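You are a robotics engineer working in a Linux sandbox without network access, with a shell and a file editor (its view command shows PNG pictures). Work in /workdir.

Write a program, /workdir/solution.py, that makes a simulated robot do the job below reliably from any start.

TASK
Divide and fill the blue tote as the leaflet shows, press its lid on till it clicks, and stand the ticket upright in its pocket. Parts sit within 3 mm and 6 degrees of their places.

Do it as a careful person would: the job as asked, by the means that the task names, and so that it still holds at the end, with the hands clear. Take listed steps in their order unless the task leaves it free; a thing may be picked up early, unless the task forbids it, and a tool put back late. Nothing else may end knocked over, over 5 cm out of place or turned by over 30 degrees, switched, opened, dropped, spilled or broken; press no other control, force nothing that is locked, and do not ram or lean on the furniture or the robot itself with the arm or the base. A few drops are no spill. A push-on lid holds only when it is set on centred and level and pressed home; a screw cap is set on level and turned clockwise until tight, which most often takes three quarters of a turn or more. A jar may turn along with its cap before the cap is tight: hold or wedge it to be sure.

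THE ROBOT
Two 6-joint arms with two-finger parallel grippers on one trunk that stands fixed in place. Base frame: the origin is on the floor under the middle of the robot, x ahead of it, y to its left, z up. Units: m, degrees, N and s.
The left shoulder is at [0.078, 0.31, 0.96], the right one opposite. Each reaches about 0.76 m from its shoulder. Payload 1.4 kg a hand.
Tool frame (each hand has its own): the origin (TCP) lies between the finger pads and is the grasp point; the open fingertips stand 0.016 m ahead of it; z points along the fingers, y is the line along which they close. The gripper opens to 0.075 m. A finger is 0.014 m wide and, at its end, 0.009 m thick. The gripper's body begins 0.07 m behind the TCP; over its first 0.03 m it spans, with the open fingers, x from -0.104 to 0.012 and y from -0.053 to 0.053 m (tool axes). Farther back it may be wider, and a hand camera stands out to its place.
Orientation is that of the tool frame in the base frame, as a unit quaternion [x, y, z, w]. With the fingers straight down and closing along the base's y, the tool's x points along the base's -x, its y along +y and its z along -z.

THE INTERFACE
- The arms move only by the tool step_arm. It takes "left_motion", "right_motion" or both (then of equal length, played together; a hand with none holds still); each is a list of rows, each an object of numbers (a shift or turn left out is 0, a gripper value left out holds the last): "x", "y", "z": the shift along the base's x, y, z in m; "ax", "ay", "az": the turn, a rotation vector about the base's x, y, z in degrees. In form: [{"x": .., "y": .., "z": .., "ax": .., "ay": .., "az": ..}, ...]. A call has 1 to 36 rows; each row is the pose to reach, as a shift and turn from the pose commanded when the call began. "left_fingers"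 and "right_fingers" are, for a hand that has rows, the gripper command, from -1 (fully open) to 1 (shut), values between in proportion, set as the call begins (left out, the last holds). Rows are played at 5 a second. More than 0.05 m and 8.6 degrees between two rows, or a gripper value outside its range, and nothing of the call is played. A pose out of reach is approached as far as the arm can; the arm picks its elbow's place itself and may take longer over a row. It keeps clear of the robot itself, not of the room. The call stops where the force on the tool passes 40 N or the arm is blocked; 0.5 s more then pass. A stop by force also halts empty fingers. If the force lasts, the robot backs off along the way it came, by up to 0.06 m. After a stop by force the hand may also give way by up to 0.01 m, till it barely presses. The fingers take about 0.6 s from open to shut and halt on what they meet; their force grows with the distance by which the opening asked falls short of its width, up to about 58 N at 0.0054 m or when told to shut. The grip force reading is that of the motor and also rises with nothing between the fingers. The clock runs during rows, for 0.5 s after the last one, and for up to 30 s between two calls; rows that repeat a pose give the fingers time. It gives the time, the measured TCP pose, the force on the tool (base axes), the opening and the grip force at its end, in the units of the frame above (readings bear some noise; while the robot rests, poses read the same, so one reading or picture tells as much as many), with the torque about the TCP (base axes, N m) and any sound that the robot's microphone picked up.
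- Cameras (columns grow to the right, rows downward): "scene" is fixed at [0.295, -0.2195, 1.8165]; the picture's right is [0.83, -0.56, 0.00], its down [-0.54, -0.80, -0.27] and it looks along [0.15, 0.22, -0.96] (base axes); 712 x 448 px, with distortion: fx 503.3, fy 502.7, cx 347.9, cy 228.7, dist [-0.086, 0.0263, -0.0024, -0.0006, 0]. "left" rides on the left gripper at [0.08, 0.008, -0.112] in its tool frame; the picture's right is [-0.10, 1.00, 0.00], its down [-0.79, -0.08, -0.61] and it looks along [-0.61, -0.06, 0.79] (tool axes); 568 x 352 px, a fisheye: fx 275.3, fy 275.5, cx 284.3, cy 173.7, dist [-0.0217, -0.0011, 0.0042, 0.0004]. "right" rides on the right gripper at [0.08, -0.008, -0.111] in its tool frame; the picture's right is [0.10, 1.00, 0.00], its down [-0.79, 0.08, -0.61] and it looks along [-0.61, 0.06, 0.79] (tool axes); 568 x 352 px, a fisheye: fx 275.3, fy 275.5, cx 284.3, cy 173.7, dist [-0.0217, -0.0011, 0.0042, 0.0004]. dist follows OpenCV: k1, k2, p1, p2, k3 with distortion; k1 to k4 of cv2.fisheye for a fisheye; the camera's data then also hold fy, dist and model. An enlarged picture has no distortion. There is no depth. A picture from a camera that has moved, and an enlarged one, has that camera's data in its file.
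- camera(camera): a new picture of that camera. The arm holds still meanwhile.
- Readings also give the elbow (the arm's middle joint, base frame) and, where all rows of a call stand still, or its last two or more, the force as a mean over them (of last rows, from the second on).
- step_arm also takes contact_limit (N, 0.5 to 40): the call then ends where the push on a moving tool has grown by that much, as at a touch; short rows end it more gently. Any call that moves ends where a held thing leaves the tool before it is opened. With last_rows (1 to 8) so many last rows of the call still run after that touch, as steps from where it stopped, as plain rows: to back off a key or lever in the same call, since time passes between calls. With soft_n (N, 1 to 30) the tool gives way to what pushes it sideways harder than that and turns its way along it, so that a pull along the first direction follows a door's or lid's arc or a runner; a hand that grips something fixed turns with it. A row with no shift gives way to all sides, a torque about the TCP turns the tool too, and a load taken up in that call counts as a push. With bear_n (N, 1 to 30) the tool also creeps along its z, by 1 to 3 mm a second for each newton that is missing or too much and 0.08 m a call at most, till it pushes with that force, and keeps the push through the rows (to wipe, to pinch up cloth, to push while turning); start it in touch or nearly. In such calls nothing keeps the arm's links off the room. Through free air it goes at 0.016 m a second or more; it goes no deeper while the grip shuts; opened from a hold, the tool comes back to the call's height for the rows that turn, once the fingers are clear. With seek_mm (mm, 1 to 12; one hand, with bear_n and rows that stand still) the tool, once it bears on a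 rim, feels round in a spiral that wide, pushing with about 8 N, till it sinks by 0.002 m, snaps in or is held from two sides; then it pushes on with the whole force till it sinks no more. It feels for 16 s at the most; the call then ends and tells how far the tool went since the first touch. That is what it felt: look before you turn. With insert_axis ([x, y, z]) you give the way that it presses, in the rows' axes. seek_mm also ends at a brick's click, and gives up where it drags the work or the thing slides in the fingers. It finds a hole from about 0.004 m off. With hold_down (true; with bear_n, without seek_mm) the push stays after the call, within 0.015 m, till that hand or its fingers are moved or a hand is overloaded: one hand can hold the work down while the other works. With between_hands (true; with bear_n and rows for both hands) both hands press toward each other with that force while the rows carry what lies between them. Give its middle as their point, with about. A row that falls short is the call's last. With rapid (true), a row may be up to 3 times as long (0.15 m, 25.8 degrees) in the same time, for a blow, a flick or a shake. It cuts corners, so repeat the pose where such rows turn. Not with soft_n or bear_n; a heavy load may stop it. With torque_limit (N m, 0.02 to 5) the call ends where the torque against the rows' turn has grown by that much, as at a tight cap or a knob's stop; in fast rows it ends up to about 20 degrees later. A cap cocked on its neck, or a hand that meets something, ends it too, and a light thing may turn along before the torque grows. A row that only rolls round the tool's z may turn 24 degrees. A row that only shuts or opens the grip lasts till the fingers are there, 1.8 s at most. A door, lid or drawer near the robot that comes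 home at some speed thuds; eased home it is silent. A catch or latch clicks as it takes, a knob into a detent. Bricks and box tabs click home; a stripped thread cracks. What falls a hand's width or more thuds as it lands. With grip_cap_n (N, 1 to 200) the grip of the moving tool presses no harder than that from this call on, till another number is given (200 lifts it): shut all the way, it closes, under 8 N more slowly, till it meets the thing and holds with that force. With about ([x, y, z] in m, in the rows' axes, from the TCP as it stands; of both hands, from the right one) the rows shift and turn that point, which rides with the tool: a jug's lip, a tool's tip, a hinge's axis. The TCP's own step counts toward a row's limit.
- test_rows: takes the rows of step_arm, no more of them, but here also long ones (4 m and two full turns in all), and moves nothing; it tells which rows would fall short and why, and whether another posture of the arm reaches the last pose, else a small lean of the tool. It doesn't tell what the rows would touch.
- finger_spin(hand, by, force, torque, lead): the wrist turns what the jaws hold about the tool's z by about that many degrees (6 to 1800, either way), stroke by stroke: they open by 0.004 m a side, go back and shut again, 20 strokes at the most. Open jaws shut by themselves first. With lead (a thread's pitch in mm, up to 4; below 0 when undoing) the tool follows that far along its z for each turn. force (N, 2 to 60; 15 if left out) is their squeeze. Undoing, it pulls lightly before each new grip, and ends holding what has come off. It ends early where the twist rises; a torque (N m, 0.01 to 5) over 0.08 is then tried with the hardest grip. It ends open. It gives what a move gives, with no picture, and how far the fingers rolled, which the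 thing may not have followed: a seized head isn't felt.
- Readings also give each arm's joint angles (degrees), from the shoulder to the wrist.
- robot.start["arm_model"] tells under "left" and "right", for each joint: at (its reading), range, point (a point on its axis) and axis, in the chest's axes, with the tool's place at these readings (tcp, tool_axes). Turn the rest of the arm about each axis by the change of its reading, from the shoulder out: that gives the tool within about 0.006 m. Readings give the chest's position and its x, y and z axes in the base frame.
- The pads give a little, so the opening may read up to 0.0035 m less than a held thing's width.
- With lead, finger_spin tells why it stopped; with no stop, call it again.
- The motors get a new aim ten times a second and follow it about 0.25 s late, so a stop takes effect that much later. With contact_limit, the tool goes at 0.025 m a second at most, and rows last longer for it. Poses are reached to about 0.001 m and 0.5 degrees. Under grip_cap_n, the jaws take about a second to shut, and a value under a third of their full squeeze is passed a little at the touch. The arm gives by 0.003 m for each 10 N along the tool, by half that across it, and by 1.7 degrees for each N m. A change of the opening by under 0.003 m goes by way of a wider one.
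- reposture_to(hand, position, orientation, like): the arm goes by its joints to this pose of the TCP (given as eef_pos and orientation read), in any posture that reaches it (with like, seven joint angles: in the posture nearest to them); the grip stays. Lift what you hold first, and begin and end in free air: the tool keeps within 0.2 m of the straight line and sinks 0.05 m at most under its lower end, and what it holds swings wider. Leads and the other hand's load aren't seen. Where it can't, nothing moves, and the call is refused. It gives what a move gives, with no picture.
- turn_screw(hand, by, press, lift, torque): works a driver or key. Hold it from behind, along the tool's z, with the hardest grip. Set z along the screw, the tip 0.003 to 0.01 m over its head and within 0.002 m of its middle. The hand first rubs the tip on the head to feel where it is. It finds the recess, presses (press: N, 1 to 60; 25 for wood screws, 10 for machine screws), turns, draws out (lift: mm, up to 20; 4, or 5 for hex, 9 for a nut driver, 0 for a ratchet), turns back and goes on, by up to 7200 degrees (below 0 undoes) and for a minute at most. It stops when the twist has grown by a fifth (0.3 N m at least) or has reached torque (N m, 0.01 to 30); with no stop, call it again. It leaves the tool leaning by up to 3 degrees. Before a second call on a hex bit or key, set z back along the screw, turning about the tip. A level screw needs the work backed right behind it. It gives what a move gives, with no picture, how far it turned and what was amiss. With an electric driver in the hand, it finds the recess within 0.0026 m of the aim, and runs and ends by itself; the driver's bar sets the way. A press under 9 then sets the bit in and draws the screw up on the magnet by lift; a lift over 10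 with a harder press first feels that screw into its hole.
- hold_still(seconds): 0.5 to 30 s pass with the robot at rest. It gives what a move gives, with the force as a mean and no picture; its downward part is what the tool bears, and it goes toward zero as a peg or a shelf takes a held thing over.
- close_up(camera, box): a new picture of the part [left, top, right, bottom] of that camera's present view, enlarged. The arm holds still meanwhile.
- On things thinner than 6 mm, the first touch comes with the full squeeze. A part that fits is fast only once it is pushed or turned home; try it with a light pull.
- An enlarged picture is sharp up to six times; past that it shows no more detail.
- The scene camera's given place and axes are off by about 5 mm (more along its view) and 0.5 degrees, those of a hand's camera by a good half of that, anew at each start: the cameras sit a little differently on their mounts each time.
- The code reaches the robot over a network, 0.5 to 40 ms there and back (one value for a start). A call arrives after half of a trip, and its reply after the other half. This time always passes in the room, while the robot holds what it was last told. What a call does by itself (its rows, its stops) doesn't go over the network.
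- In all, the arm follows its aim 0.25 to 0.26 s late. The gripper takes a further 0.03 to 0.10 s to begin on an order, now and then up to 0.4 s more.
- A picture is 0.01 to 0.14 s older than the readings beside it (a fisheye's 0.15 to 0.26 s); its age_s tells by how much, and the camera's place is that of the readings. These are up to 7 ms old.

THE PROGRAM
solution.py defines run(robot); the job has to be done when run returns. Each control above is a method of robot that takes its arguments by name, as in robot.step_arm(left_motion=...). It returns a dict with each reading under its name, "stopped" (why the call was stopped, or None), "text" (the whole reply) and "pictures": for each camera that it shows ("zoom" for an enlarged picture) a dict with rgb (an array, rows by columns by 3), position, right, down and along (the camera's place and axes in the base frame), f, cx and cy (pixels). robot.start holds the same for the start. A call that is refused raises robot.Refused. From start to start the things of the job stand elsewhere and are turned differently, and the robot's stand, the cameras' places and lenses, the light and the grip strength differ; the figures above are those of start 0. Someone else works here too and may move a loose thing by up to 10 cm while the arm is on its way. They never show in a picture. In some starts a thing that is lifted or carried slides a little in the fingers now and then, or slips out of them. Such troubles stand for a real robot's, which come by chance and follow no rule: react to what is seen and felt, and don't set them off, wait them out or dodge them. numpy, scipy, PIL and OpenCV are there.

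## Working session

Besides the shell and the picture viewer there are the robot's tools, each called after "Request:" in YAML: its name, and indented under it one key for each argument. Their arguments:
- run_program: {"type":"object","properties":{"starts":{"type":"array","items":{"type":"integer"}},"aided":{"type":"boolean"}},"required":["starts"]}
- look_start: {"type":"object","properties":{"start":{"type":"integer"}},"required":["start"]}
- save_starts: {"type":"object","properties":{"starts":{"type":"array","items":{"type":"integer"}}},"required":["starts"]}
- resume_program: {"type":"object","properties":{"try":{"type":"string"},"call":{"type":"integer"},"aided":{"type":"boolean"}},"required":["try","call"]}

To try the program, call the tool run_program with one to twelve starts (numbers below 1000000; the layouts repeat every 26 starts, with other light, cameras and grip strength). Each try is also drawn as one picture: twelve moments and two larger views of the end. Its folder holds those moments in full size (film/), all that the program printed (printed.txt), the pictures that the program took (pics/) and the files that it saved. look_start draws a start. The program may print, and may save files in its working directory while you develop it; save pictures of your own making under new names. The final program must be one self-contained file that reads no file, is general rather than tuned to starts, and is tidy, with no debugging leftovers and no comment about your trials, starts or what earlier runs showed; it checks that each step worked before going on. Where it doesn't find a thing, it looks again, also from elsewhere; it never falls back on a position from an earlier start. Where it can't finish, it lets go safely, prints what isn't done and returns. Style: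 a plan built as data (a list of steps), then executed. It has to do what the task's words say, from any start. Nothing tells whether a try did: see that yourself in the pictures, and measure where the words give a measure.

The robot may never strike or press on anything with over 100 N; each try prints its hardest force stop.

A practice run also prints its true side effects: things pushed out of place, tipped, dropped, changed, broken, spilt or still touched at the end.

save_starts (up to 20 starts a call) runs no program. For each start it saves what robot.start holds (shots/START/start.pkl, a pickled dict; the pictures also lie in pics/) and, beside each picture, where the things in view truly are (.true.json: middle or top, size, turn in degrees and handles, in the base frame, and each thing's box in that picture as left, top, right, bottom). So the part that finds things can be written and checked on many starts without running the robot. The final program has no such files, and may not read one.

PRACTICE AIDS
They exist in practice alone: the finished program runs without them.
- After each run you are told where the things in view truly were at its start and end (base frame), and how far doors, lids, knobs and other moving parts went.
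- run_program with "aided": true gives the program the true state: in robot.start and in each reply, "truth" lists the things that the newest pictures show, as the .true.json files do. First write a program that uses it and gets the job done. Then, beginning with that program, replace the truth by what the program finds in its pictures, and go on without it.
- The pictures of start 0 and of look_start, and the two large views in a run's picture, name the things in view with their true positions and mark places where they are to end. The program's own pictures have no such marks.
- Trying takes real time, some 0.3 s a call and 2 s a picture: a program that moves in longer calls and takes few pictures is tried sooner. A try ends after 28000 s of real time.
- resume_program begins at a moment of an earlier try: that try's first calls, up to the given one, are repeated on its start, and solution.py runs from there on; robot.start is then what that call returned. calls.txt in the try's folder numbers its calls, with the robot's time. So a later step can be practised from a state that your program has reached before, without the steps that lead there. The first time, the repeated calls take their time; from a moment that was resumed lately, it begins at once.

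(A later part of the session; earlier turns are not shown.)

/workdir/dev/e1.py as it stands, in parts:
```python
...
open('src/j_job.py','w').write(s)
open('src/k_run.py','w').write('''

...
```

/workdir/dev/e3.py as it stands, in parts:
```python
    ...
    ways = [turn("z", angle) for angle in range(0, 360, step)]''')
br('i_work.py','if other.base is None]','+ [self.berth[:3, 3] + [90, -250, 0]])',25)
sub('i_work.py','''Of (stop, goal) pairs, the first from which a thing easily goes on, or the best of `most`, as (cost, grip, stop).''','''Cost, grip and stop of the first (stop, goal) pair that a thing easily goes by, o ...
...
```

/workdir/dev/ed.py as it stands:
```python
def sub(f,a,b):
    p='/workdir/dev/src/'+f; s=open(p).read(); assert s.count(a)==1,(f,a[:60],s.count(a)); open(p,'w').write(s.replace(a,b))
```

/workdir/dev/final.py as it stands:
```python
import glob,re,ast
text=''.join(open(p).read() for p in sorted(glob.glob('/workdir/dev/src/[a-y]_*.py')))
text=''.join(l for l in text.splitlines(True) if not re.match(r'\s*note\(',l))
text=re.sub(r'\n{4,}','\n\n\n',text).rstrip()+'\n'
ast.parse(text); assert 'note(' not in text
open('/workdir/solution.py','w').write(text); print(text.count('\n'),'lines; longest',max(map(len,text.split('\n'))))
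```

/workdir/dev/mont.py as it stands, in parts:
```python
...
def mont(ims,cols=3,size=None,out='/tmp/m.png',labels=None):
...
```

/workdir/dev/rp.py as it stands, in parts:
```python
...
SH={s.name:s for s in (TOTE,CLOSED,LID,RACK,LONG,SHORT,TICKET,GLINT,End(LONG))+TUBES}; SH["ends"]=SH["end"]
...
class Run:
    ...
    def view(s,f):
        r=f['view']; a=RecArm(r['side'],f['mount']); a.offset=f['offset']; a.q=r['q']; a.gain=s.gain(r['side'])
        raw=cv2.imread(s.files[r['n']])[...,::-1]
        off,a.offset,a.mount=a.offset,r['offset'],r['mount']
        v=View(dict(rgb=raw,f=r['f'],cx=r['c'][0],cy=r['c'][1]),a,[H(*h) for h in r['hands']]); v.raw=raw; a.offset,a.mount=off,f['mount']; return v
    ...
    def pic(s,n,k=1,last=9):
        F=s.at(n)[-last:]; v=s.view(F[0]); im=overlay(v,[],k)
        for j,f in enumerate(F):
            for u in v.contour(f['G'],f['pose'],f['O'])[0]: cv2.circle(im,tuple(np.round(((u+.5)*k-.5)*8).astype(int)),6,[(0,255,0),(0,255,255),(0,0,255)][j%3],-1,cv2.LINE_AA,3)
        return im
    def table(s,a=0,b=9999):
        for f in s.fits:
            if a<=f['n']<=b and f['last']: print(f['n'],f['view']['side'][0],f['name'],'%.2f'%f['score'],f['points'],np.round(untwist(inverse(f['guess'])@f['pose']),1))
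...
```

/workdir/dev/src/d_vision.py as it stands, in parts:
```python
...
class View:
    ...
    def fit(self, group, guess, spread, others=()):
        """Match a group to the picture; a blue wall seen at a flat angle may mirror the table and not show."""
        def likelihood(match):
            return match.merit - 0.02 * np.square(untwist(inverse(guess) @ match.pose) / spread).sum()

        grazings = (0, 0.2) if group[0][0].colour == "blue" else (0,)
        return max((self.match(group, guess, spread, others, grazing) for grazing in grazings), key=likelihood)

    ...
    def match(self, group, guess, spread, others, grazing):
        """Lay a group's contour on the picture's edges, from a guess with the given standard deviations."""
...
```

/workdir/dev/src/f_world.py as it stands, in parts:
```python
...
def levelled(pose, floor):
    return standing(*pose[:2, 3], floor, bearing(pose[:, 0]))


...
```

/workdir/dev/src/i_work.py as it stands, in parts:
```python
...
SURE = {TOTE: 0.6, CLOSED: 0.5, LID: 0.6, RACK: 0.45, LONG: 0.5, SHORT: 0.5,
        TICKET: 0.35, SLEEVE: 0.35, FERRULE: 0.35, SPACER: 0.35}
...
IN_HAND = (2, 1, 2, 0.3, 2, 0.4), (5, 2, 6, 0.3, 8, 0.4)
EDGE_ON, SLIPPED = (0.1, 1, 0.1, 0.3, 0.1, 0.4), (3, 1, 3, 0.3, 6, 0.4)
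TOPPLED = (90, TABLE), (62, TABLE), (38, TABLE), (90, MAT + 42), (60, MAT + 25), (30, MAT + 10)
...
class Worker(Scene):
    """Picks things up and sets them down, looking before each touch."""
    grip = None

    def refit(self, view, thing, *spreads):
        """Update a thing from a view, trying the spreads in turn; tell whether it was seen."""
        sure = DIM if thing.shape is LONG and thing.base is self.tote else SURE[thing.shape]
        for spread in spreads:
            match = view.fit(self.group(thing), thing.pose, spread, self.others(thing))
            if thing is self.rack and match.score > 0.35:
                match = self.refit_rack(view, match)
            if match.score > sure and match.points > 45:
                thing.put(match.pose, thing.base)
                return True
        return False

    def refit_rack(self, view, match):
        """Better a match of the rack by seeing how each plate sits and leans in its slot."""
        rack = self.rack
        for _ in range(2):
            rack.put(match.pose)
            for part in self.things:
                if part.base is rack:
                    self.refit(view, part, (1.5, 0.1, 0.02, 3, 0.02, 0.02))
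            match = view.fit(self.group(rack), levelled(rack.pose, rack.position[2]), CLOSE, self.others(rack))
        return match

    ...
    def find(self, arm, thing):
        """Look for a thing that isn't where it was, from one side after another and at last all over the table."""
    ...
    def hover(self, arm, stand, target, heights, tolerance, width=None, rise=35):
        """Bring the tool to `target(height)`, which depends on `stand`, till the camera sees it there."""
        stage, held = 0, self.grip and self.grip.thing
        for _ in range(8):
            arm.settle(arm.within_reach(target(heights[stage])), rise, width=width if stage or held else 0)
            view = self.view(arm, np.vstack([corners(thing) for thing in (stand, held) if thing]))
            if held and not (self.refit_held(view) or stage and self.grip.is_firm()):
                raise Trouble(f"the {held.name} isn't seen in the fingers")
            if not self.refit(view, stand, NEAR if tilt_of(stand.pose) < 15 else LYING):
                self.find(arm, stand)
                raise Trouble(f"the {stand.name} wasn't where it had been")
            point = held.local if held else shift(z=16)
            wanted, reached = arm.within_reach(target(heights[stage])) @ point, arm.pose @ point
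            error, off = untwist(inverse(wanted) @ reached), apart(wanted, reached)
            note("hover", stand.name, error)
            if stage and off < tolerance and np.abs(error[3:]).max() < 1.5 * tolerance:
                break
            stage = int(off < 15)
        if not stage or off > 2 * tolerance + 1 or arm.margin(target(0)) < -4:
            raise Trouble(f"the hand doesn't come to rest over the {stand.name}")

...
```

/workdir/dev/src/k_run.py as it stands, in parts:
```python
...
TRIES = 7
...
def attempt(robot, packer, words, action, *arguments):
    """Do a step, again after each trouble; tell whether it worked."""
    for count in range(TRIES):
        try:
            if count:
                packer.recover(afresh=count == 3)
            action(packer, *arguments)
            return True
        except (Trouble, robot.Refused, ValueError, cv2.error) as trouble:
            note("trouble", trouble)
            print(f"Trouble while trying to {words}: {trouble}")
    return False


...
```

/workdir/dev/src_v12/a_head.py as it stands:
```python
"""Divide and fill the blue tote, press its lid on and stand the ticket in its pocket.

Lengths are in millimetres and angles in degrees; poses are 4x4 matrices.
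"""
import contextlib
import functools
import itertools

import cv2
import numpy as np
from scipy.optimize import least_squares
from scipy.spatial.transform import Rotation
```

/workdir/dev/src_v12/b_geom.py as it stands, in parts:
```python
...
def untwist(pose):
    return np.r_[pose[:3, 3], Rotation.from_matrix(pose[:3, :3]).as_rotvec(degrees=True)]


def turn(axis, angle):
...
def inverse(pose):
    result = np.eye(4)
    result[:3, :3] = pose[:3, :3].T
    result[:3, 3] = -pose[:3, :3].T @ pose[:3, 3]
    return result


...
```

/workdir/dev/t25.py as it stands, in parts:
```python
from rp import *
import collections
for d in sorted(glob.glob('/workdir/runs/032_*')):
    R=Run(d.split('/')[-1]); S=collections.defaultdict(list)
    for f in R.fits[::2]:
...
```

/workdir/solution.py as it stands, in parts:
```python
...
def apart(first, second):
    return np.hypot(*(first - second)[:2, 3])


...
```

Request:
run_program:
  starts: [230,231,232,233,234,241]
  aided: true

```text
start 230: the program ran to its end; ended at 992 s after 484 calls; force stops 0; side effects: none; picture: runs/047_start230/film.png
truly, at the start (base frame, m): blue tote middle [0.487, 0.171, 0.765], turned 70.0 degrees; long divider middle [0.472, 0.358, 0.765], turned -81.0 degrees; short divider middle [0.547, 0.371, 0.765], turned -81.0 degrees; long divider middle [0.509, 0.365, 0.765], turned -81.0 degrees; short divider middle [0.584, 0.377, 0.765], turned -81.0 degrees; blacked spacer tube middle [0.383, -0.072, 0.77], turned 161.0 degrees; blacked spacer tube middle [0.609, -0.014, 0.77], turned 164.0 degrees; blacked spacer tube middle [0.387, -0.173, 0.77], turned -46.0 degrees; grooved chrome ferrule middle [0.536, -0.037, 0.77], turned -86.0 degrees; grooved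 chrome ferrule middle [0.501, -0.091, 0.77], turned 85.0 degrees; grooved chrome ferrule middle [0.671, -0.171, 0.77], turned 152.0 degrees; anodised grip sleeve middle [0.684, -0.088, 0.77], turned -102.0 degrees; anodised grip sleeve middle [0.433, -0.017, 0.77], turned -103.0 degrees; anodised grip sleeve middle [0.562, -0.12, 0.77], turned 173.0 degrees; batch ticket middle [0.434, 0.352, 0.768], turned -81.0 degrees; tote lid middle [0.656, 0.165, 0.767], turned -86.0 degrees
truly, at the end (base frame, m): blue tote middle [0.477, 0.164, 0.765], turned -17.0 degrees; long divider middle [0.482, 0.182, 0.766], turned -17.0 degrees; short divider middle [0.458, 0.176, 0.766], turned 73.0 degrees; long divider middle [0.471, 0.147, 0.766], turned 163.0 degrees; short divider middle [0.499, 0.163, 0.766], turned 73.0 degrees; blacked spacer tube middle [0.466, 0.132, 0.777], turned 144.0 degrees; blacked spacer tube middle [0.427, 0.146, 0.777], turned -19.0 degrees; grooved chrome ferrule middle [0.476, 0.166, 0.777], turned -135.0 degrees; grooved chrome ferrule middle [0.436, 0.178, 0.777], turned 127.0 degrees; anodised grip sleeve middle [0.487, 0.204, 0.777], turned -13.0 degrees; anodised grip sleeve middle [0.446, 0.214, 0.777], turned -176.0 degrees; batch ticket middle [0.46, 0.109, 0.769], turned 163.0 degrees; tote lid middle [0.479, 0.169, 0.808], turned 163.0 degrees; divider stand middle [0.492, 0.358, 0.749], turned -92.0 degrees; nail box middle [0.452, -0.595, 0.751], turned -82.0 degrees; pin packet middle [0.537, -0.595, 0.749], turned -102.0 degrees
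#177 FOUND red sleeve [ 620.2 -154.8  740. ] [ 63.5 -31.4  -3. ] 0 [(0.85, 91), (0.75, 167), (0.46, 167)]
Trouble while trying to stand a red sleeve in its cell: the red sleeve wasn't where it had been
#200 RELAY red sleeve [682.4 -88.7 740. ] [658.5 -33.  740. ] right 46
The tote is filled and shut, and the ticket stands in its pocket.
calls 484 time 992.2

start 231: the program ran to its end; ended at 957 s after 451 calls; force stops 0; side effects: none; picture: runs/047_start231/film.png
truly, at the start (base frame, m): blue tote middle [0.487, 0.178, 0.765], turned -93.0 degrees; long divider middle [0.535, 0.452, 0.765], turned -115.0 degrees; short divider middle [0.604, 0.42, 0.765], turned -115.0 degrees; long divider middle [0.569, 0.436, 0.765], turned -115.0 degrees; short divider middle [0.638, 0.404, 0.765], turned -115.0 degrees; blacked spacer tube middle [0.603, -0.043, 0.77], turned 33.0 degrees; blacked spacer tube middle [0.405, -0.039, 0.77], turned 72.0 degrees; blacked spacer tube middle [0.484, -0.157, 0.77], turned 114.0 degrees; grooved chrome ferrule middle [0.64, 0.103, 0.77], turned 5.0 degrees; grooved chrome ferrule middle [0.372, 0.099, 0.77], turned -21.0 degrees; grooved chrome ferrule middle [0.431, 0.339, 0.77], turned -139.0 degrees; anodised grip sleeve middle [0.668, 0.005, 0.77], turned -12.0 degrees; anodised grip sleeve middle [0.422, 0.016, 0.77], turned 70.0 degrees; anodised grip sleeve middle [0.472, -0.079, 0.77], turned 25.0 degrees; batch ticket middle [0.5, 0.468, 0.768], turned -115.0 degrees; tote lid middle [0.662, 0.211, 0.767], turned -92.0 degrees
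truly, at the end (base frame, m): blue tote middle [0.492, 0.175, 0.765], turned -15.0 degrees; long divider middle [0.496, 0.192, 0.766], turned 165.0 degrees; short divider middle [0.472, 0.185, 0.766], turned 75.0 degrees; long divider middle [0.487, 0.157, 0.766], turned 165.0 degrees; short divider middle [0.514, 0.174, 0.766], turned 75.0 degrees; blacked spacer tube middle [0.523, 0.133, 0.777], turned 49.0 degrees; blacked spacer tube middle [0.48, 0.144, 0.777], turned 44.0 degrees; blacked spacer tube middle [0.441, 0.152, 0.777], turned 146.0 degrees; grooved chrome ferrule middle [0.533, 0.161, 0.777], turned 126.0 degrees; grooved chrome ferrule middle [0.488, 0.176, 0.777], turned -61.0 degrees; anodised grip sleeve middle [0.543, 0.202, 0.777], turned 4.0 degrees; anodised grip sleeve middle [0.461, 0.223, 0.777], turned 131.0 degrees; anodised grip sleeve middle [0.501, 0.212, 0.777], turned 116.0 degrees; batch ticket middle [0.478, 0.119, 0.769], turned 165.0 degrees; tote lid middle [0.493, 0.18, 0.808], turned -15.0 degrees; nail box middle [0.452, -0.545, 0.751], turned -82.0 degrees
The tote is filled and shut, and the ticket stands in its pocket.
calls 451 time 957.5

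start 232: the program ran to its end; ended at 965 s after 459 calls; force stops 0; side effects: none; picture: runs/047_start232/film.png
truly, at the start (base frame, m): blue tote middle [0.391, 0.194, 0.765], turned 19.0 degrees; long divider middle [0.459, 0.407, 0.765], turned -74.0 degrees; short divider middle [0.532, 0.427, 0.765], turned -74.0 degrees; long divider middle [0.495, 0.417, 0.765], turned -74.0 degrees; short divider middle [0.568, 0.438, 0.765], turned -74.0 degrees; blacked spacer tube middle [0.446, -0.127, 0.77], turned 136.0 degrees; blacked spacer tube middle [0.403, -0.028, 0.77], turned 156.0 degrees; blacked spacer tube middle [0.309, 0.036, 0.77], turned 146.0 degrees; grooved chrome ferrule middle [0.456, 0.039, 0.77], turned -96.0 degrees; grooved chrome ferrule middle [0.325, -0.152, 0.77], turned 12.0 degrees; grooved chrome ferrule middle [0.46, -0.206, 0.77], turned 78.0 degrees; anodised grip sleeve middle [0.561, -0.059, 0.77], turned -9.0 degrees; anodised grip sleeve middle [0.521, 0.058, 0.77], turned -41.0 degrees; anodised grip sleeve middle [0.377, 0.043, 0.77], turned -150.0 degrees; batch ticket middle [0.422, 0.396, 0.768], turned -74.0 degrees; tote lid middle [0.56, 0.196, 0.767], turned -87.0 degrees
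truly, at the end (base frame, m): blue tote middle [0.39, 0.197, 0.765], turned -16.0 degrees; long divider middle [0.395, 0.214, 0.766], turned -16.0 degrees; short divider middle [0.37, 0.208, 0.766], turned 74.0 degrees; long divider middle [0.384, 0.178, 0.766], turned 164.0 degrees; short divider middle [0.412, 0.196, 0.766], turned 74.0 degrees; blacked spacer tube middle [0.379, 0.164, 0.777], turned 150.0 degrees; blacked spacer tube middle [0.337, 0.176, 0.777], turned 170.0 degrees; blacked spacer tube middle [0.421, 0.152, 0.777], turned 115.0 degrees; grooved chrome ferrule middle [0.389, 0.196, 0.777], turned -143.0 degrees; grooved chrome ferrule middle [0.431, 0.185, 0.777], turned -3.0 degrees; grooved chrome ferrule middle [0.347, 0.209, 0.777], turned 137.0 degrees; anodised grip sleeve middle [0.443, 0.224, 0.777], turned 4.0 degrees; anodised grip sleeve middle [0.359, 0.246, 0.777], turned -27.0 degrees; anodised grip sleeve middle [0.398, 0.236, 0.777], turned -57.0 degrees; batch ticket middle [0.388, 0.404, 0.768], turned -89.0 degrees; tote lid middle [0.391, 0.202, 0.808], turned 164.0 degrees
#33 FEW ['tote', 'lid', 'rack', 'short divider', 'short divider', 'long divider', 'long divider', 'ticket', 'red sleeve', 'red sleeve', 'red sleeve', 'black tube', 'black tube', 'chrome ferrule', 'chrome ferrule', 'black tube']
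Trouble while trying to stand a black tube in its cell: the black tube stands 2.6 mm off its place
#434 FOUND rack [478.7 407.8 746. ] [ 0.3 -0.1 -0.4] 0 [(0.71, 328), (0.53, 389)]
Trouble while trying to stand the ticket in its pocket: the rack wasn't where it had been
#438 FOUND rack [478.8 408.  746. ] [ 0.5  0.1 -0.2] 0 [(0.72, 359), (0.53, 388)]
Trouble while trying to stand the ticket in its pocket: the rack wasn't where it had been
#442 FOUND rack [478.1 407.1 746. ] [ 1.3 -0.9  0.4] 0 [(0.7, 316), (0.5, 381)]
Trouble while trying to stand the ticket in its pocket: the rack wasn't where it had been
#446 FOUND rack [477.4 407.4 746. ] [ 0.2 -0.2  1. ] 0 [(0.72, 358), (0.54, 387)]
Trouble while trying to stand the ticket in its pocket: the rack wasn't where it had been
#450 FOUND rack [477.4 406.9 746. ] [-0.2 -1.2 -0.1] 0 [(0.72, 364), (0.54, 392)]
Trouble while trying to stand the ticket in its pocket: the rack wasn't where it had been
#454 FOUND rack [478. 408. 746.] [-0.5  0.1 -0.7] 0 [(0.7, 321), (0.52, 383)]
Trouble while trying to stand the ticket in its pocket: the rack wasn't where it had been
#458 FOUND rack [478.6 407.5 746. ] [ 2.9 -0.3  0.4] 0 [(0.71, 326), (0.5, 387)]
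Trouble while trying to stand the ticket in its pocket: the rack wasn't where it had been
Not done: stand the ticket in its pocket; see that the ticket stands upright
calls 459 time 965.4

start 233: the program ran to its end; ended at 934 s after 456 calls; force stops 0; side effects: none; picture: runs/047_start233/film.png
truly, at the start (base frame, m): blue tote middle [0.441, 0.112, 0.765], turned 77.0 degrees; long divider middle [0.529, 0.295, 0.765], turned -57.0 degrees; short divider middle [0.592, 0.337, 0.765], turned -57.0 degrees; long divider middle [0.56, 0.316, 0.765], turned -57.0 degrees; short divider middle [0.624, 0.358, 0.765], turned -57.0 degrees; blacked spacer tube middle [0.343, -0.085, 0.77], turned -18.0 degrees; blacked spacer tube middle [0.504, -0.194, 0.77], turned 19.0 degrees; blacked spacer tube middle [0.609, -0.122, 0.77], turned 97.0 degrees; grooved chrome ferrule middle [0.415, -0.33, 0.77], turned -129.0 degrees; grooved chrome ferrule middle [0.511, -0.074, 0.77], turned 129.0 degrees; grooved chrome ferrule middle [0.46, -0.142, 0.77], turned 45.0 degrees; anodised grip sleeve middle [0.49, -0.284, 0.77], turned 2.0 degrees; anodised grip sleeve middle [0.319, -0.007, 0.77], turned 169.0 degrees; anodised grip sleeve middle [0.423, -0.214, 0.77], turned 106.0 degrees; batch ticket middle [0.497, 0.274, 0.768], turned -57.0 degrees; tote lid middle [0.612, 0.112, 0.767], turned -86.0 degrees
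truly, at the end (base frame, m): blue tote middle [0.435, 0.126, 0.765], turned 160.0 degrees; short divider middle [0.454, 0.114, 0.766], turned -110.0 degrees; long divider middle [0.441, 0.143, 0.766], turned -20.0 degrees; short divider middle [0.413, 0.128, 0.766], turned -110.0 degrees; blacked spacer tube middle [0.446, 0.157, 0.777], turned 66.0 degrees; blacked spacer tube middle [0.487, 0.144, 0.777], turned 59.0 degrees; blacked spacer tube middle [0.406, 0.173, 0.777], turned 139.0 degrees; grooved chrome ferrule middle [0.395, 0.142, 0.777], turned -60.0 degrees; grooved chrome ferrule middle [0.435, 0.128, 0.777], turned 153.0 degrees; grooved chrome ferrule middle [0.476, 0.113, 0.777], turned 85.0 degrees; anodised grip sleeve middle [0.421, 0.089, 0.777], turned 63.0 degrees; anodised grip sleeve middle [0.463, 0.074, 0.777], turned -167.0 degrees; anodised grip sleeve middle [0.38, 0.104, 0.777], turned 100.0 degrees; batch ticket middle [0.456, 0.18, 0.769], turned -20.0 degrees; tote lid middle [0.434, 0.121, 0.808], turned 160.0 degrees; divider stand middle [0.532, 0.301, 0.749], turned -43.0 degrees
The tote is filled and shut, and the ticket stands in its pocket.
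calls 456 time 934.5

start 234: the program ran to its end; ended at 1006 s after 486 calls; force stops 0; side effects: none; picture: runs/047_start234/film.png
truly, at the start (base frame, m): blue tote middle [0.452, -0.001, 0.765], turned 16.0 degrees; long divider middle [0.475, 0.221, 0.765], turned -76.0 degrees; short divider middle [0.549, 0.238, 0.765], turned -76.0 degrees; long divider middle [0.512, 0.23, 0.765], turned -76.0 degrees; short divider middle [0.586, 0.247, 0.765], turned -76.0 degrees; blacked spacer tube middle [0.526, 0.116, 0.77], turned -104.0 degrees; blacked spacer tube middle [0.527, -0.427, 0.77], turned 141.0 degrees; blacked spacer tube middle [0.522, -0.165, 0.77], turned -121.0 degrees; grooved chrome ferrule middle [0.469, -0.13, 0.77], turned -27.0 degrees; grooved chrome ferrule middle [0.469, -0.22, 0.77], turned 127.0 degrees; grooved chrome ferrule middle [0.589, -0.254, 0.77], turned -9.0 degrees; anodised grip sleeve middle [0.596, -0.377, 0.77], turned 52.0 degrees; anodised grip sleeve middle [0.396, 0.128, 0.77], turned 105.0 degrees; anodised grip sleeve middle [0.445, -0.35, 0.77], turned 115.0 degrees; batch ticket middle [0.439, 0.212, 0.768], turned -76.0 degrees; tote lid middle [0.653, -0.009, 0.767], turned -92.0 degrees
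truly, at the end (base frame, m): blue tote middle [0.442, -0.003, 0.765], turned -57.0 degrees; long divider middle [0.457, 0.007, 0.766], turned -57.0 degrees; blacked spacer tube middle [0.435, -0.058, 0.777], turned -58.0 degrees; blacked spacer tube middle [0.388, 0.014, 0.777], turned -157.0 degrees; blacked spacer tube middle [0.412, -0.021, 0.777], turned -103.0 degrees; grooved chrome ferrule middle [0.442, -0.001, 0.777], turned -10.0 degrees; grooved chrome ferrule middle [0.419, 0.035, 0.777], turned -171.0 degrees; grooved chrome ferrule middle [0.466, -0.037, 0.777], turned 22.0 degrees; anodised grip sleeve middle [0.5, -0.014, 0.777], turned 54.0 degrees; anodised grip sleeve middle [0.452, 0.054, 0.777], turned 107.0 degrees; anodised grip sleeve middle [0.474, 0.021, 0.777], turned 162.0 degrees; batch ticket middle [0.393, -0.035, 0.769], turned 123.0 degrees; tote lid middle [0.447, 0.0, 0.808], turned -57.0 degrees; divider stand middle [0.496, 0.225, 0.749], turned -70.0 degrees
#44 RELAY lid [655.4 -24.6 740. ] [613.3  -1.3 740. ] right 47
Trouble while trying to stand a chrome ferrule in its cell: the chrome ferrule stands 2.4 mm off its place
The tote is filled and shut, and the ticket stands in its pocket.
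calls 486 time 1005.6

start 241: the program ran to its end; ended at 916 s after 442 calls; force stops 0; side effects: none; picture: runs/047_start241/film.png
truly, at the start (base frame, m): blue tote middle [0.307, 0.045, 0.765], turned -60.0 degrees; long divider middle [0.345, 0.284, 0.765], turned -86.0 degrees; short divider middle [0.421, 0.289, 0.765], turned -86.0 degrees; long divider middle [0.383, 0.286, 0.765], turned -86.0 degrees; short divider middle [0.459, 0.292, 0.765], turned -86.0 degrees; blacked spacer tube middle [0.391, -0.267, 0.77], turned 19.0 degrees; blacked spacer tube middle [0.507, -0.068, 0.77], turned 140.0 degrees; blacked spacer tube middle [0.563, -0.317, 0.77], turned -46.0 degrees; grooved chrome ferrule middle [0.271, -0.134, 0.77], turned -123.0 degrees; grooved chrome ferrule middle [0.227, -0.282, 0.77], turned 7.0 degrees; grooved chrome ferrule middle [0.383, -0.206, 0.77], turned 88.0 degrees; anodised grip sleeve middle [0.257, -0.216, 0.77], turned -142.0 degrees; anodised grip sleeve middle [0.501, -0.191, 0.77], turned 13.0 degrees; anodised grip sleeve middle [0.544, -0.253, 0.77], turned 89.0 degrees; batch ticket middle [0.307, 0.281, 0.768], turned -86.0 degrees; tote lid middle [0.507, 0.108, 0.767], turned -98.0 degrees
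truly, at the end (base frame, m): blue tote middle [0.315, 0.047, 0.765], turned 150.0 degrees; long divider middle [0.325, 0.063, 0.766], turned -30.0 degrees; short divider middle [0.331, 0.032, 0.766], turned -120.0 degrees; long divider middle [0.307, 0.031, 0.766], turned -30.0 degrees; short divider middle [0.294, 0.053, 0.766], turned -120.0 degrees; blacked spacer tube middle [0.295, 0.098, 0.777], turned 97.0 degrees; blacked spacer tube middle [0.37, 0.058, 0.777], turned 140.0 degrees; blacked spacer tube middle [0.332, 0.078, 0.777], turned 14.0 degrees; grooved chrome ferrule middle [0.353, 0.028, 0.777], turned -153.0 degrees; grooved chrome ferrule middle [0.279, 0.068, 0.777], turned 8.0 degrees; grooved chrome ferrule middle [0.318, 0.048, 0.777], turned 136.0 degrees; anodised grip sleeve middle [0.259, 0.033, 0.777], turned -127.0 degrees; anodised grip sleeve middle [0.294, 0.011, 0.777], turned 59.0 degrees; anodised grip sleeve middle [0.333, -0.008, 0.777], turned -165.0 degrees; batch ticket middle [0.345, 0.097, 0.769], turned -30.0 degrees; tote lid middle [0.313, 0.042, 0.809], turned 150.0 degrees
The tote is filled and shut, and the ticket stands in its pocket.
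calls 442 time 916.5
```

```bash
cd /workdir/dev; python3 t72.py 047; python3 - <<'EOF'
from rp import *
R=Run('047_start232'); R.table(428,432); 
ns=sorted({f['n'] for f in R.fits if f['n']>428})[:4]; print(ns)
mont([R.pic(n,1,1) for n in ns[:3]]+[cv2.imread(R.files[ns[0]])],2,640,labels=ns)
EOF
grep -n "hover rack\|DRAW" ../runs/047_start232/notes.txt | head -20
```

```text
047_230 x4.4 OK lean 6.4 true 6 y -61.9 z 18,17 x 26 n5
047_231 x5.2 OK lean 6.0 true 7 y -60.4 z 18,17 x 26 n4
047_233 x4.3 OK lean 6.1 true 6 y -62.6 z 19,18 x 26 n6
047_234 x4.4 OK lean 6.2 true 7 y -61.7 z 18,17 x 26 n10
047_241 x5.5 OK lean 6.2 true 6 y -62.5 z 17,16 x 25 n7
432 l rack 0.46 208 [ 0.2 -1.8 -2.   0.  -0.1 -0.2]
432 l ticket 0.11 67 [-1.6 -0.   0.   1.5 -0.   0. ]
432 l rack 0.45 209 [ 0.   0.1  0.1 -0.3  0.1 -0. ]
432 l ticket 0.11 68 [-1.7 -0.   0.   0.8 -0.   0. ]
432 l rack 0.45 209 [ 0.  -0.   0.  -0.3  0.1 -0. ]
[432, 434, 436, 438]
31:#64 hover rack [ 0.8 -2.1  0.2 -1.  -0.3  0. ]
33:#66 hover rack [-0.3  2.1 -1.  -0.5 -0.3 -0.1]
35:#68 hover rack [ 0.   1.  -0.3 -0.2 -0.2  0.2]
38:#70 DRAW 5 [inf inf inf 7.3 6.  6.  6.  6. ]
39:#75 DRAW [-0.8 -3.   0.4  0.6 -0.1  0.3]
50:#89 hover rack [-2.2  2.  -2.7  0.4  0.9 -0.3]
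52:#91 hover rack [-0.9 -1.3 -1.1  0.5  0.2 -0.2]
65:#107 hover rack [-0.   2.4 -7.3  0.7  0.3 -0.2]
67:#109 hover rack [-0.7  0.1  6.2  1.8  0.4 -0.1]
82:#129 hover rack [ 0.4 -4.1  2.   1.1  0.2 -0.6]
84:#131 hover rack [ 1.4  3.  -3.3 -0.7 -0.1 -0.1]
86:#133 hover rack [ 0.2  1.5 -2.1 -0.5  0.   0. ]
```

View /tmp/m.png

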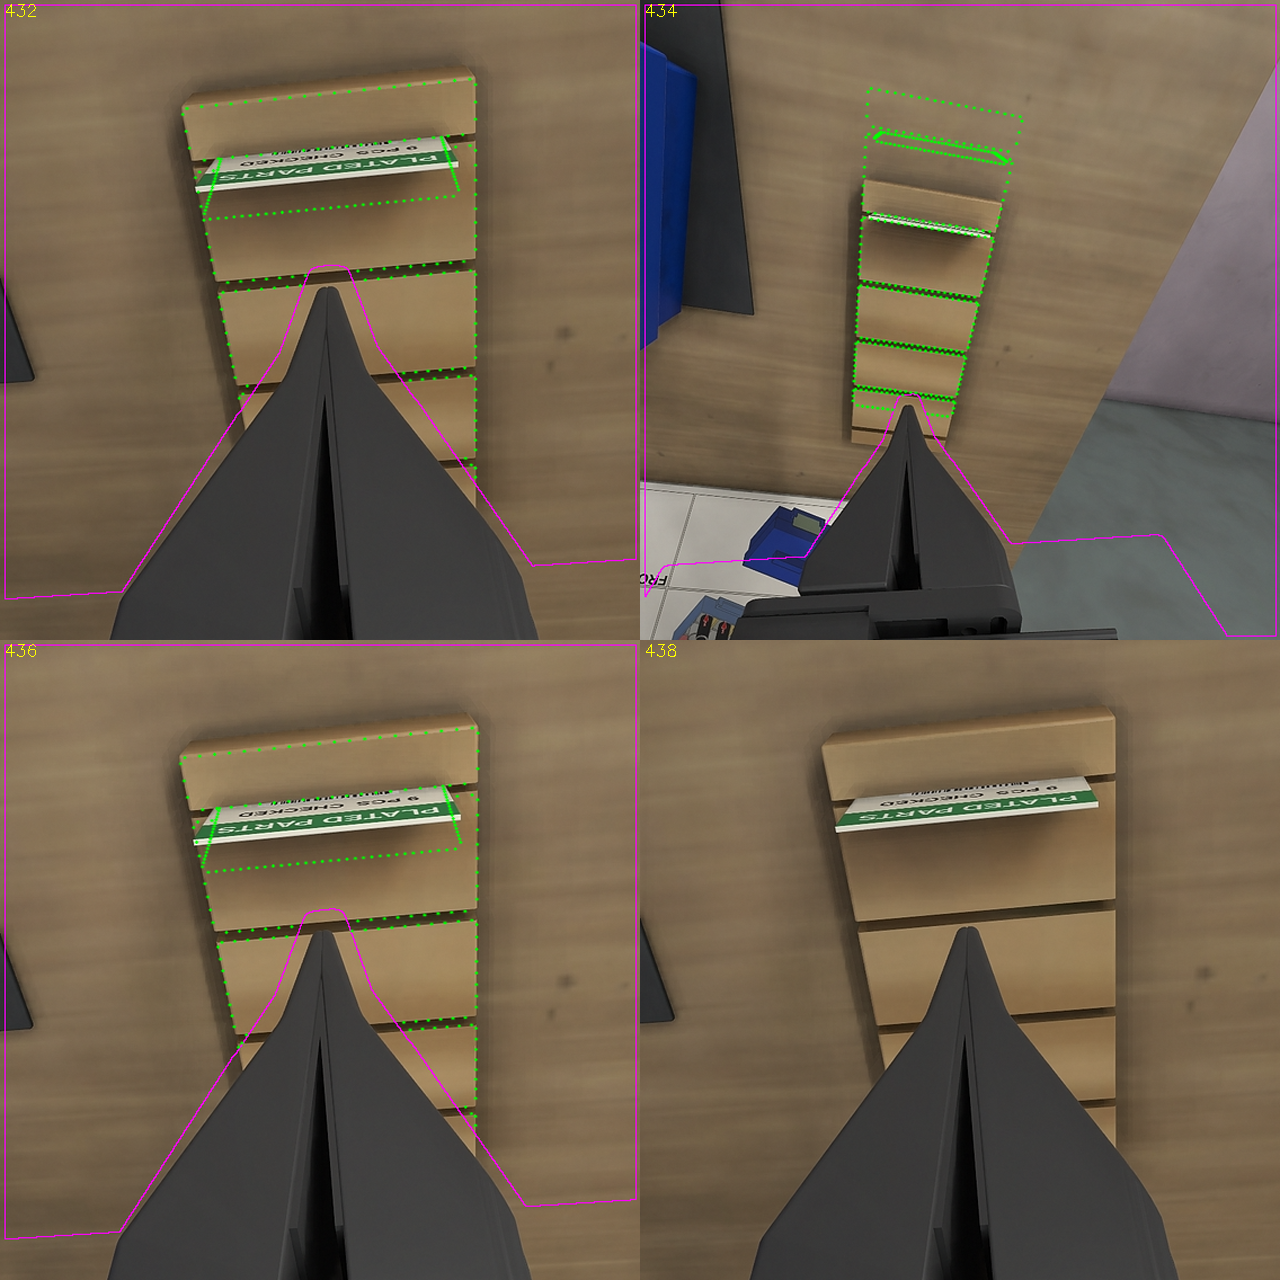

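```bash
cd /workdir/dev; cat core.py | head; cat > t75.py <<'EOF'
from rp import *
import sys
rows=[]
for p in sorted(glob.glob('/workdir/runs/04[2-7]*/log.pkl')):
    run=p.split('/')[-2]; R=Run(run); done=set()
    for i,f in enumerate(R.fits):
        if f['name']=='ticket' and f['last'] and tuple(f['spread'])[:2]==(1.5,0.1) and f['n'] not in done:
            done.add(f['n'])
            rack=[g for g in R.fits[:i] if g['n']==f['n'] and (g['name']=='rack')][-1]; alone_=len(rack['group'])==2
            if not alone_ and len(done)>2: continue
            v=R.view(f); loc=inverse(rack['pose'])@f['guess']; base=rack['pose']@levelled(loc,0)
            ms=[v.fit(f['G'],base@turn('x',a),f['spread'],f['O']) for a in (-8,0,8)]
            wide=v.fit(f['G'],base,(1.5,0.1,0.02,8,0.02,0.02),f['O'])
            lean=lambda P: untwist(inverse(base)@P)[3]
            best=max(ms,key=lambda m:m.score)
            rows.append((run,f['n'],alone_,lean(f['guess']),f['score'],f['points'],lean(f['pose']),best.score,lean(best.pose),wide.score,lean(wide.pose)))
pickle.dump(rows,open('/tmp/t75.pkl','wb'))
print(len(rows))
for r in rows:
    if abs(r[6]-r[8])>1.5 or abs(r[10]-r[8])>1.5 or r[4]<0.6 and r[2]: print(r[0],r[1],int(r[2]),'guess %.1f | old %.2f %d %.1f | multi %.2f %.1f | wide %.2f %.1f'%r[3:])
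A=np.array([r[3:] for r in rows if r[2]]); print(np.percentile(A[:,1],[0,10,50]),np.percentile(A[:,5],[0,10,50,90,100]))
EOF
timeout 550 python3 t75.py | tail -60
```

```text
import glob,pickle,sys
for f in sorted(glob.glob('/workdir/dev/src/[a-y]_*.py')): exec(compile(open(f).read(),f,'exec'))
np.set_printoptions(suppress=True,linewidth=200,precision=2)
166
042_start206 53 0 guess 0.1 | old 0.51 59 -0.3 | multi 0.53 -2.4 | wide 0.53 -2.4
042_start208 455 1 guess -2.9 | old 0.67 65 -0.7 | multi 0.68 1.4 | wide 0.67 -0.7
042_start210 54 0 guess -1.4 | old 0.54 66 -1.5 | multi 0.56 0.8 | wide 0.54 -1.5
042_start212 50 0 guess 0.4 | old 0.53 65 -1.9 | multi 0.57 0.5 | wide 0.53 -1.9
042_start212 447 1 guess -1.9 | old 0.65 65 0.1 | multi 0.68 -1.9 | wide 0.65 0.1
043_start206 411 1 guess 0.0 | old 0.70 65 -0.0 | multi 0.75 1.9 | wide 0.70 -0.0
043_start214 394 1 guess -1.8 | old 0.64 65 0.2 | multi 0.65 -1.7 | wide 0.65 0.2
043_start215 75 0 guess 0.0 | old 0.55 66 -1.7 | multi 0.62 0.3 | wide 0.55 -1.8
043_start215 77 0 guess -1.8 | old 0.55 64 -3.6 | multi 0.57 -1.7 | wide 0.55 -3.6
043_start216 53 0 guess 0.0 | old 0.63 65 -1.8 | multi 0.65 0.3 | wide 0.63 -1.8
043_start219 53 0 guess 0.6 | old 0.53 66 0.6 | multi 0.52 0.7 | wide 0.51 -1.8
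044_start215 75 0 guess 0.0 | old 0.55 66 -1.7 | multi 0.63 0.3 | wide 0.55 -1.7
044_start215 77 0 guess -1.8 | old 0.55 64 -3.5 | multi 0.58 -1.5 | wide 0.55 -3.5
044_start221 72 0 guess -0.0 | old 0.55 66 -1.6 | multi 0.56 0.4 | wide 0.55 -1.6
044_start222 51 0 guess 0.0 | old 0.56 65 -1.9 | multi 0.60 0.3 | wide 0.56 -1.9
044_start222 53 0 guess -1.9 | old 0.58 64 -1.9 | multi 0.63 0.5 | wide 0.58 -1.9
044_start224 53 0 guess 0.0 | old 0.55 65 -1.9 | multi 0.56 0.3 | wide 0.55 -1.9
044_start226 416 1 guess 0.3 | old 0.65 65 0.5 | multi 0.71 -1.5 | wide 0.66 0.5
045_start206 92 0 guess 0.0 | old 0.80 65 -0.2 | multi 0.80 -0.2 | wide 0.63 1.7
046_start215 83 0 guess 0.0 | old 0.55 66 -1.7 | multi 0.63 0.3 | wide 0.55 -1.8
046_start215 85 0 guess -1.9 | old 0.57 64 -1.9 | multi 0.63 0.1 | wide 0.57 -1.9
046_start229 418 1 guess -1.8 | old 0.65 65 0.3 | multi 0.68 -1.7 | wide 0.65 0.3
047_start232 64 0 guess 0.0 | old 0.49 69 -1.7 | multi 0.59 0.3 | wide 0.49 -1.8
047_start232 432 1 guess -5.5 | old 0.11 67 -4.0 | multi 0.73 5.9 | wide 0.72 5.9
047_start232 436 1 guess -5.5 | old 0.10 69 -5.0 | multi 0.76 5.6 | wide 0.76 5.7
047_start232 440 1 guess -5.5 | old 0.11 69 -6.1 | multi 0.64 4.3 | wide 0.64 4.4
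047_start232 444 1 guess -5.5 | old 0.12 69 -4.9 | multi 0.74 5.6 | wide 0.73 5.6
047_start232 448 1 guess -5.5 | old 0.10 68 -5.0 | multi 0.73 5.7 | wide 0.73 5.7
047_start232 452 1 guess -5.5 | old 0.09 69 -4.8 | multi 0.74 5.7 | wide 0.74 5.7
047_start232 456 1 guess -5.5 | old 0.12 69 -5.2 | multi 0.75 5.6 | wide 0.75 5.6
[0.09 0.63 0.72] [-3.95 -2.05  1.32  4.04  5.91]
```

```bash
cd /workdir/dev; cat > e2.py <<'EOF'
from ed import sub
sub('i_work.py','self.refit(view, part, (1.5, 0.1, 0.02, 3, 0.02, 0.02))','self.refit(view, part, *IN_SLOT)')
sub('i_work.py','''EDGE_ON, SLIPPED''','''IN_SLOT = (1.5, 0.1, 0.02, 3, 0.02, 0.02), (4, 0.1, 0.02, 10, 0.02, 0.02)
EDGE_ON, SLIPPED''')
sub('i_work.py','if thing is self.rack and match.score > 0.35:','if thing is self.rack and match.score > 0.3:')
EOF
python3 e2.py; cat > t76.py <<'EOF'
from rp import *
S2=IN_SLOT[1]
for p in sorted(glob.glob('/workdir/runs/04[2-7]*/log.pkl')):
    run=p.split('/')[-2]; R=Run(run); done=set()
    for i,f in enumerate(R.fits):
        if f['last'] and tuple(f['spread'])[:2]==(1.5,0.1) and f['score']<=SURE[SH[f['name']]] and f['points']>45 and (f['n'],f['name']) not in done:
            done.add((f['n'],f['name'])); v=R.view(f); m=v.fit(f['G'],f['guess'],S2,f['O'])
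            print(run,f['n'],f['name'],'%.2f %d -> %.2f %d'%(f['score'],f['points'],m.score,m.points),untwist(inverse(f['guess'])@m.pose)[[0,3]])
EOF
timeout 550 python3 t76.py | tail -50
```

```text
042_start206 74 ticket 0.34 66 -> 0.54 66 [-1.19 12.19]
043_start204 80 long divider 0.48 118 -> 0.50 119 [-2.25  3.66]
047_start231 118 ticket 0.14 65 -> 0.59 64 [  2.44 -10.91]
047_start232 432 ticket 0.11 67 -> 0.73 63 [ 0.13 11.41]
047_start232 436 ticket 0.10 69 -> 0.76 63 [ 0.15 11.15]
047_start232 440 ticket 0.11 69 -> 0.63 63 [0.23 9.84]
047_start232 444 ticket 0.12 69 -> 0.74 63 [ 0.16 11.06]
047_start232 448 ticket 0.10 68 -> 0.73 63 [ 0.21 11.19]
047_start232 452 ticket 0.09 69 -> 0.74 63 [ 0.2  11.16]
047_start232 456 ticket 0.12 69 -> 0.74 63 [ 0.19 11.13]
```

```bash
cd /workdir/runs; grep -H "FOUND" 03[5-9]*/printed.txt 04*/printed.txt | python3 -c "
import sys,re,numpy as np
for l in sys.stdin:
    B=re.findall(r'\[([^\]]*)\]',l)
    d=np.array(B[1].split(),float)
    if np.hypot(*d[:2])<8: print(l[:150].strip())"; grep -h "^Trouble" 04[0-7]*/printed.txt | sed 's/[0-9.]* mm/N mm/' | sort | uniq -c | sort -rn | cut -c1-170
```

```text
035_start2/printed.txt:#141 FOUND red sleeve [ 444.5 -176.8  740. ] [-2.6 -0.4  0. ] 0 [(0.71, 165)]
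035_start2/printed.txt:#208 FOUND red sleeve [ 305.9 -225.3  740. ] [-5.5  0.1  0. ] 0 [(0.79, 153)]
037_start136/printed.txt:#563 FOUND lid [580.4  83.4 740.9] [-5.8  2.4  0.9] 1 [(0.9, 336)]
041_start200/printed.txt:#374 FOUND black tube [ 615.8 -205.9  740. ] [-4.4 -0.4  0. ] 0 [(0.63, 167)]
041_start200/printed.txt:#413 FOUND lid [540.4 136.8 741.4] [-1.9 -0.2  1.4] 1 [(0.93, 322)]
041_start201/printed.txt:#252 FOUND chrome ferrule [ 477.5 -253.8  740. ] [-5.6 -1.1  0. ] 0 [(0.51, 165), (0.49, 140), (0.54, 111), (0.78, 153)]
041_start203/printed.txt:#386 FOUND black tube [ 488.3 -172.5  740. ] [1.3 1.3 0. ] 0 [(0.63, 166)]
041_start204/printed.txt:#353 FOUND black tube [371.1 -72.5 740. ] [-5.  -1.1  0. ] 0 [(0.72, 166)]
042_start204/printed.txt:#237 FOUND tote [475.6 169.  744. ] [-0.9  1.4  1.8] 0 [(0.95, 458)]
042_start204/printed.txt:#247 FOUND tote [475.9 168.9 744.1] [0.4 0.8 1.4] 0 [(0.94, 462)]
042_start204/printed.txt:#257 FOUND tote [475.  169.2 743.5] [-0.5  0.4  0.8] 0 [(0.96, 458)]
042_start204/printed.txt:#267 FOUND tote [475.7 168.7 744. ] [0.3 0.1 1.5] 0 [(0.96, 459)]
042_start204/printed.txt:#277 FOUND tote [476.  169.  743.7] [1.  0.6 1.2] 0 [(0.93, 461)]
042_start204/printed.txt:#287 FOUND tote [475.7 168.5 744.1] [-0.2  0.3  1. ] 0 [(0.95, 460)]
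042_start204/printed.txt:#297 FOUND tote [475.4 168.3 743.7] [-1.   0.3  1.4] 0 [(0.96, 457)]
042_start208/printed.txt:#62 FOUND lid [644.2 -31.9 741.7] [-7.7 -2.   1.7] 1 [(0.84, 333), (0.79, 128), (0.73, 132)]
042_start208/printed.txt:#359 FOUND black tube [ 510.6 -441.1  740. ] [-5.   3.1  0. ] 0 [(0.69, 166)]
042_start209/printed.txt:#309 FOUND black tube [ 518.6 -198.   740. ] [-2.5 -5.2  0. ] 0 [(0.55, 166)]
043_start220/printed.txt:#221 FOUND chrome ferrule [331.2   6.5 740. ] [ 0.8 -4.5  0. ] 0 [(0.51, 207), (0.7, 197), (0.45, 117)]
046_start206/printed.txt:#184 FOUND red sleeve [529.3  57.7 740. ] [-3.1 -0.3  0. ] 0 [(0.89, 166)]
047_start232/printed.txt:#434 FOUND rack [478.7 407.8 746. ] [ 0.3 -0.1 -0.4] 0 [(0.71, 328), (0.53, 389)]
047_start232/printed.txt:#438 FOUND rack [478.8 408.  746. ] [ 0.5  0.1 -0.2] 0 [(0.72, 359), (0.53, 388)]
047_start232/printed.txt:#442 FOUND rack [478.1 407.1 746. ] [ 1.3 -0.9  0.4] 0 [(0.7, 316), (0.5, 381)]
047_start232/printed.txt:#446 FOUND rack [477.4 407.4 746. ] [ 0.2 -0.2  1. ] 0 [(0.72, 358), (0.54, 387)]
047_start232/printed.txt:#450 FOUND rack [477.4 406.9 746. ] [-0.2 -1.2 -0.1] 0 [(0.72, 364), (0.54, 392)]
047_start232/printed.txt:#454 FOUND rack [478. 408. 746.] [-0.5  0.1 -0.7] 0 [(0.7, 321), (0.52, 383)]
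047_start232/printed.txt:#458 FOUND rack [478.6 407.5 746. ] [ 2.9 -0.3  0.4] 0 [(0.71, 326), (0.5, 387)]
     20 Trouble while trying to stand the ticket in its pocket: the ticket doesn't go into the pocket
     15 Trouble while trying to slot in a long divider: the long divider isn't home in its slots
      8 Trouble while trying to stand the ticket in its pocket: the rack wasn't where it had been
      7 Trouble while trying to stand a red sleeve in its cell: the tote wasn't where it had been
      7 Trouble while trying to stand a black tube in its cell: the black tube isn't seen in the fingers
      7 Trouble while trying to slot in a short divider: the short divider is out of reach
      6 Trouble while trying to stand a red sleeve in its cell: the red sleeve can't be found
      5 Trouble while trying to stand a red sleeve in its cell: the red sleeve wasn't where it had been
      5 Trouble while trying to stand a chrome ferrule in its cell: the chrome ferrule stands N mm off its place
      5 Trouble while trying to stand a black tube in its cell: the black tube wasn't where it had been
      5 Trouble while trying to slot in a short divider: the short divider doesn't go into its slots
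      4 Trouble while trying to stand a chrome ferrule in its cell: the right arm stopped: stopped in row 9 (right hand): the held thing left the tool; the commanded pose
      4 Trouble while trying to stand a black tube in its cell: the right arm stopped: stopped in row 9 (right hand): the held thing left the tool; the commanded pose is 
      4 Trouble while trying to stand a black tube in its cell: the black tube stands N mm off its place
      4 Trouble while trying to find the things on the table: the lid isn't seen clearly
      3 Trouble while trying to stand a red sleeve in its cell: the left arm stopped: stopped in row 9 (left hand): the held thing left the tool; the commanded pose is no
      3 Trouble while trying to stand a chrome ferrule in its cell: the chrome ferrule wasn't where it had been
      3 Trouble while trying to stand a chrome ferrule in its cell: the chrome ferrule isn't seen in the fingers
      2 Trouble while trying to turn the tote towards the left hand: the tote wasn't where it had been
      2 Trouble while trying to stand a red sleeve in its cell: the right arm stopped: stopped in row 9 (right hand): the held thing left the tool; the commanded pose is 
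      2 Trouble while trying to press the lid on till it clicks: the left arm stopped: stopped in row 9 (left hand): the held thing left the tool; the commanded pose is n
      1 Trouble while trying to stand the ticket in its pocket: the tote wasn't where it had been
      1 Trouble while trying to stand a red sleeve in its cell: the right arm stopped: stopped in row 7 (right hand): the held thing left the tool; the commanded pose is 
      1 Trouble while trying to stand a red sleeve in its cell: the red sleeve isn't seen standing in its cell
      1 Trouble while trying to stand a red sleeve in its cell: the hand doesn't come to rest over the tote
      1 Trouble while trying to stand a chrome ferrule in its cell: the left arm stopped: stopped in row 9 (left hand): the held thing left the tool; the commanded pose i
      1 Trouble while trying to stand a black tube in its cell: the right arm stopped: stopped in row 8 (right hand): the held thing left the tool; the commanded pose is 
      1 Trouble while trying to stand a black tube in its cell: the left arm stopped: stopped in row 9 (left hand): the held thing left the tool; the commanded pose is no
      1 Trouble while trying to slot in a short divider: the short divider isn't seen in the fingers
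      1 Trouble while trying to slot in a short divider: the left arm stopped: stopped in row 4 (left hand): the held thing left the tool; the commanded pose is now the m
      1 Trouble while trying to slot in a short divider: the left arm stopped: stopped in row 3 (left hand): the arm was blocked; the commanded pose is now the measured o
      1 Trouble while trying to slot in a short divider: the hand doesn't come to rest over the tote
      1 Trouble while trying to have the lid within reach: the right arm stopped: stopped in row 9 (right hand): the held thing left the tool; the commanded pose is now t
```

```bash
cd /workdir/dev; cat > e2.py <<'EOF'
from ed import sub
sub('a_head.py','import contextlib\n','import collections\nimport contextlib\n')
sub('i_work.py','''    """Picks things up and sets them down, looking before each touch."""
    grip = None
''','''    """Picks things up and sets them down, looking before each touch.

    `faint` counts how often a thing didn't show well from close by, though a search found it just there.
    """

    def __init__(self, robot):
        super().__init__(robot)
        self.grip, self.faint = None, collections.Counter()
''')
sub('i_work.py','if match.score > sure and match.points > 45:\n                thing.put','if match.score > sure * 0.8**self.faint[thing] and match.points > 45:\n                thing.put')
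sub('i_work.py','''                self.find(arm, stand)
''','''                expected = stand.pose
                self.find(arm, stand)
                self.faint[stand] = self.faint[stand] + 1 if apart(expected, stand.pose) < 4 else 0
''')
sub('k_run.py','''    for count in range(TRIES):
''','''    packer.faint.clear()
    for count in range(TRIES):
''')
EOF
python3 e2.py; python3 final.py;  python3 lint.py | grep -v "unused local"; cp ../solution.py final_v1.py; cp -r src src_v13
```

```text
1762 lines; longest 120
unused globals ['run']
```

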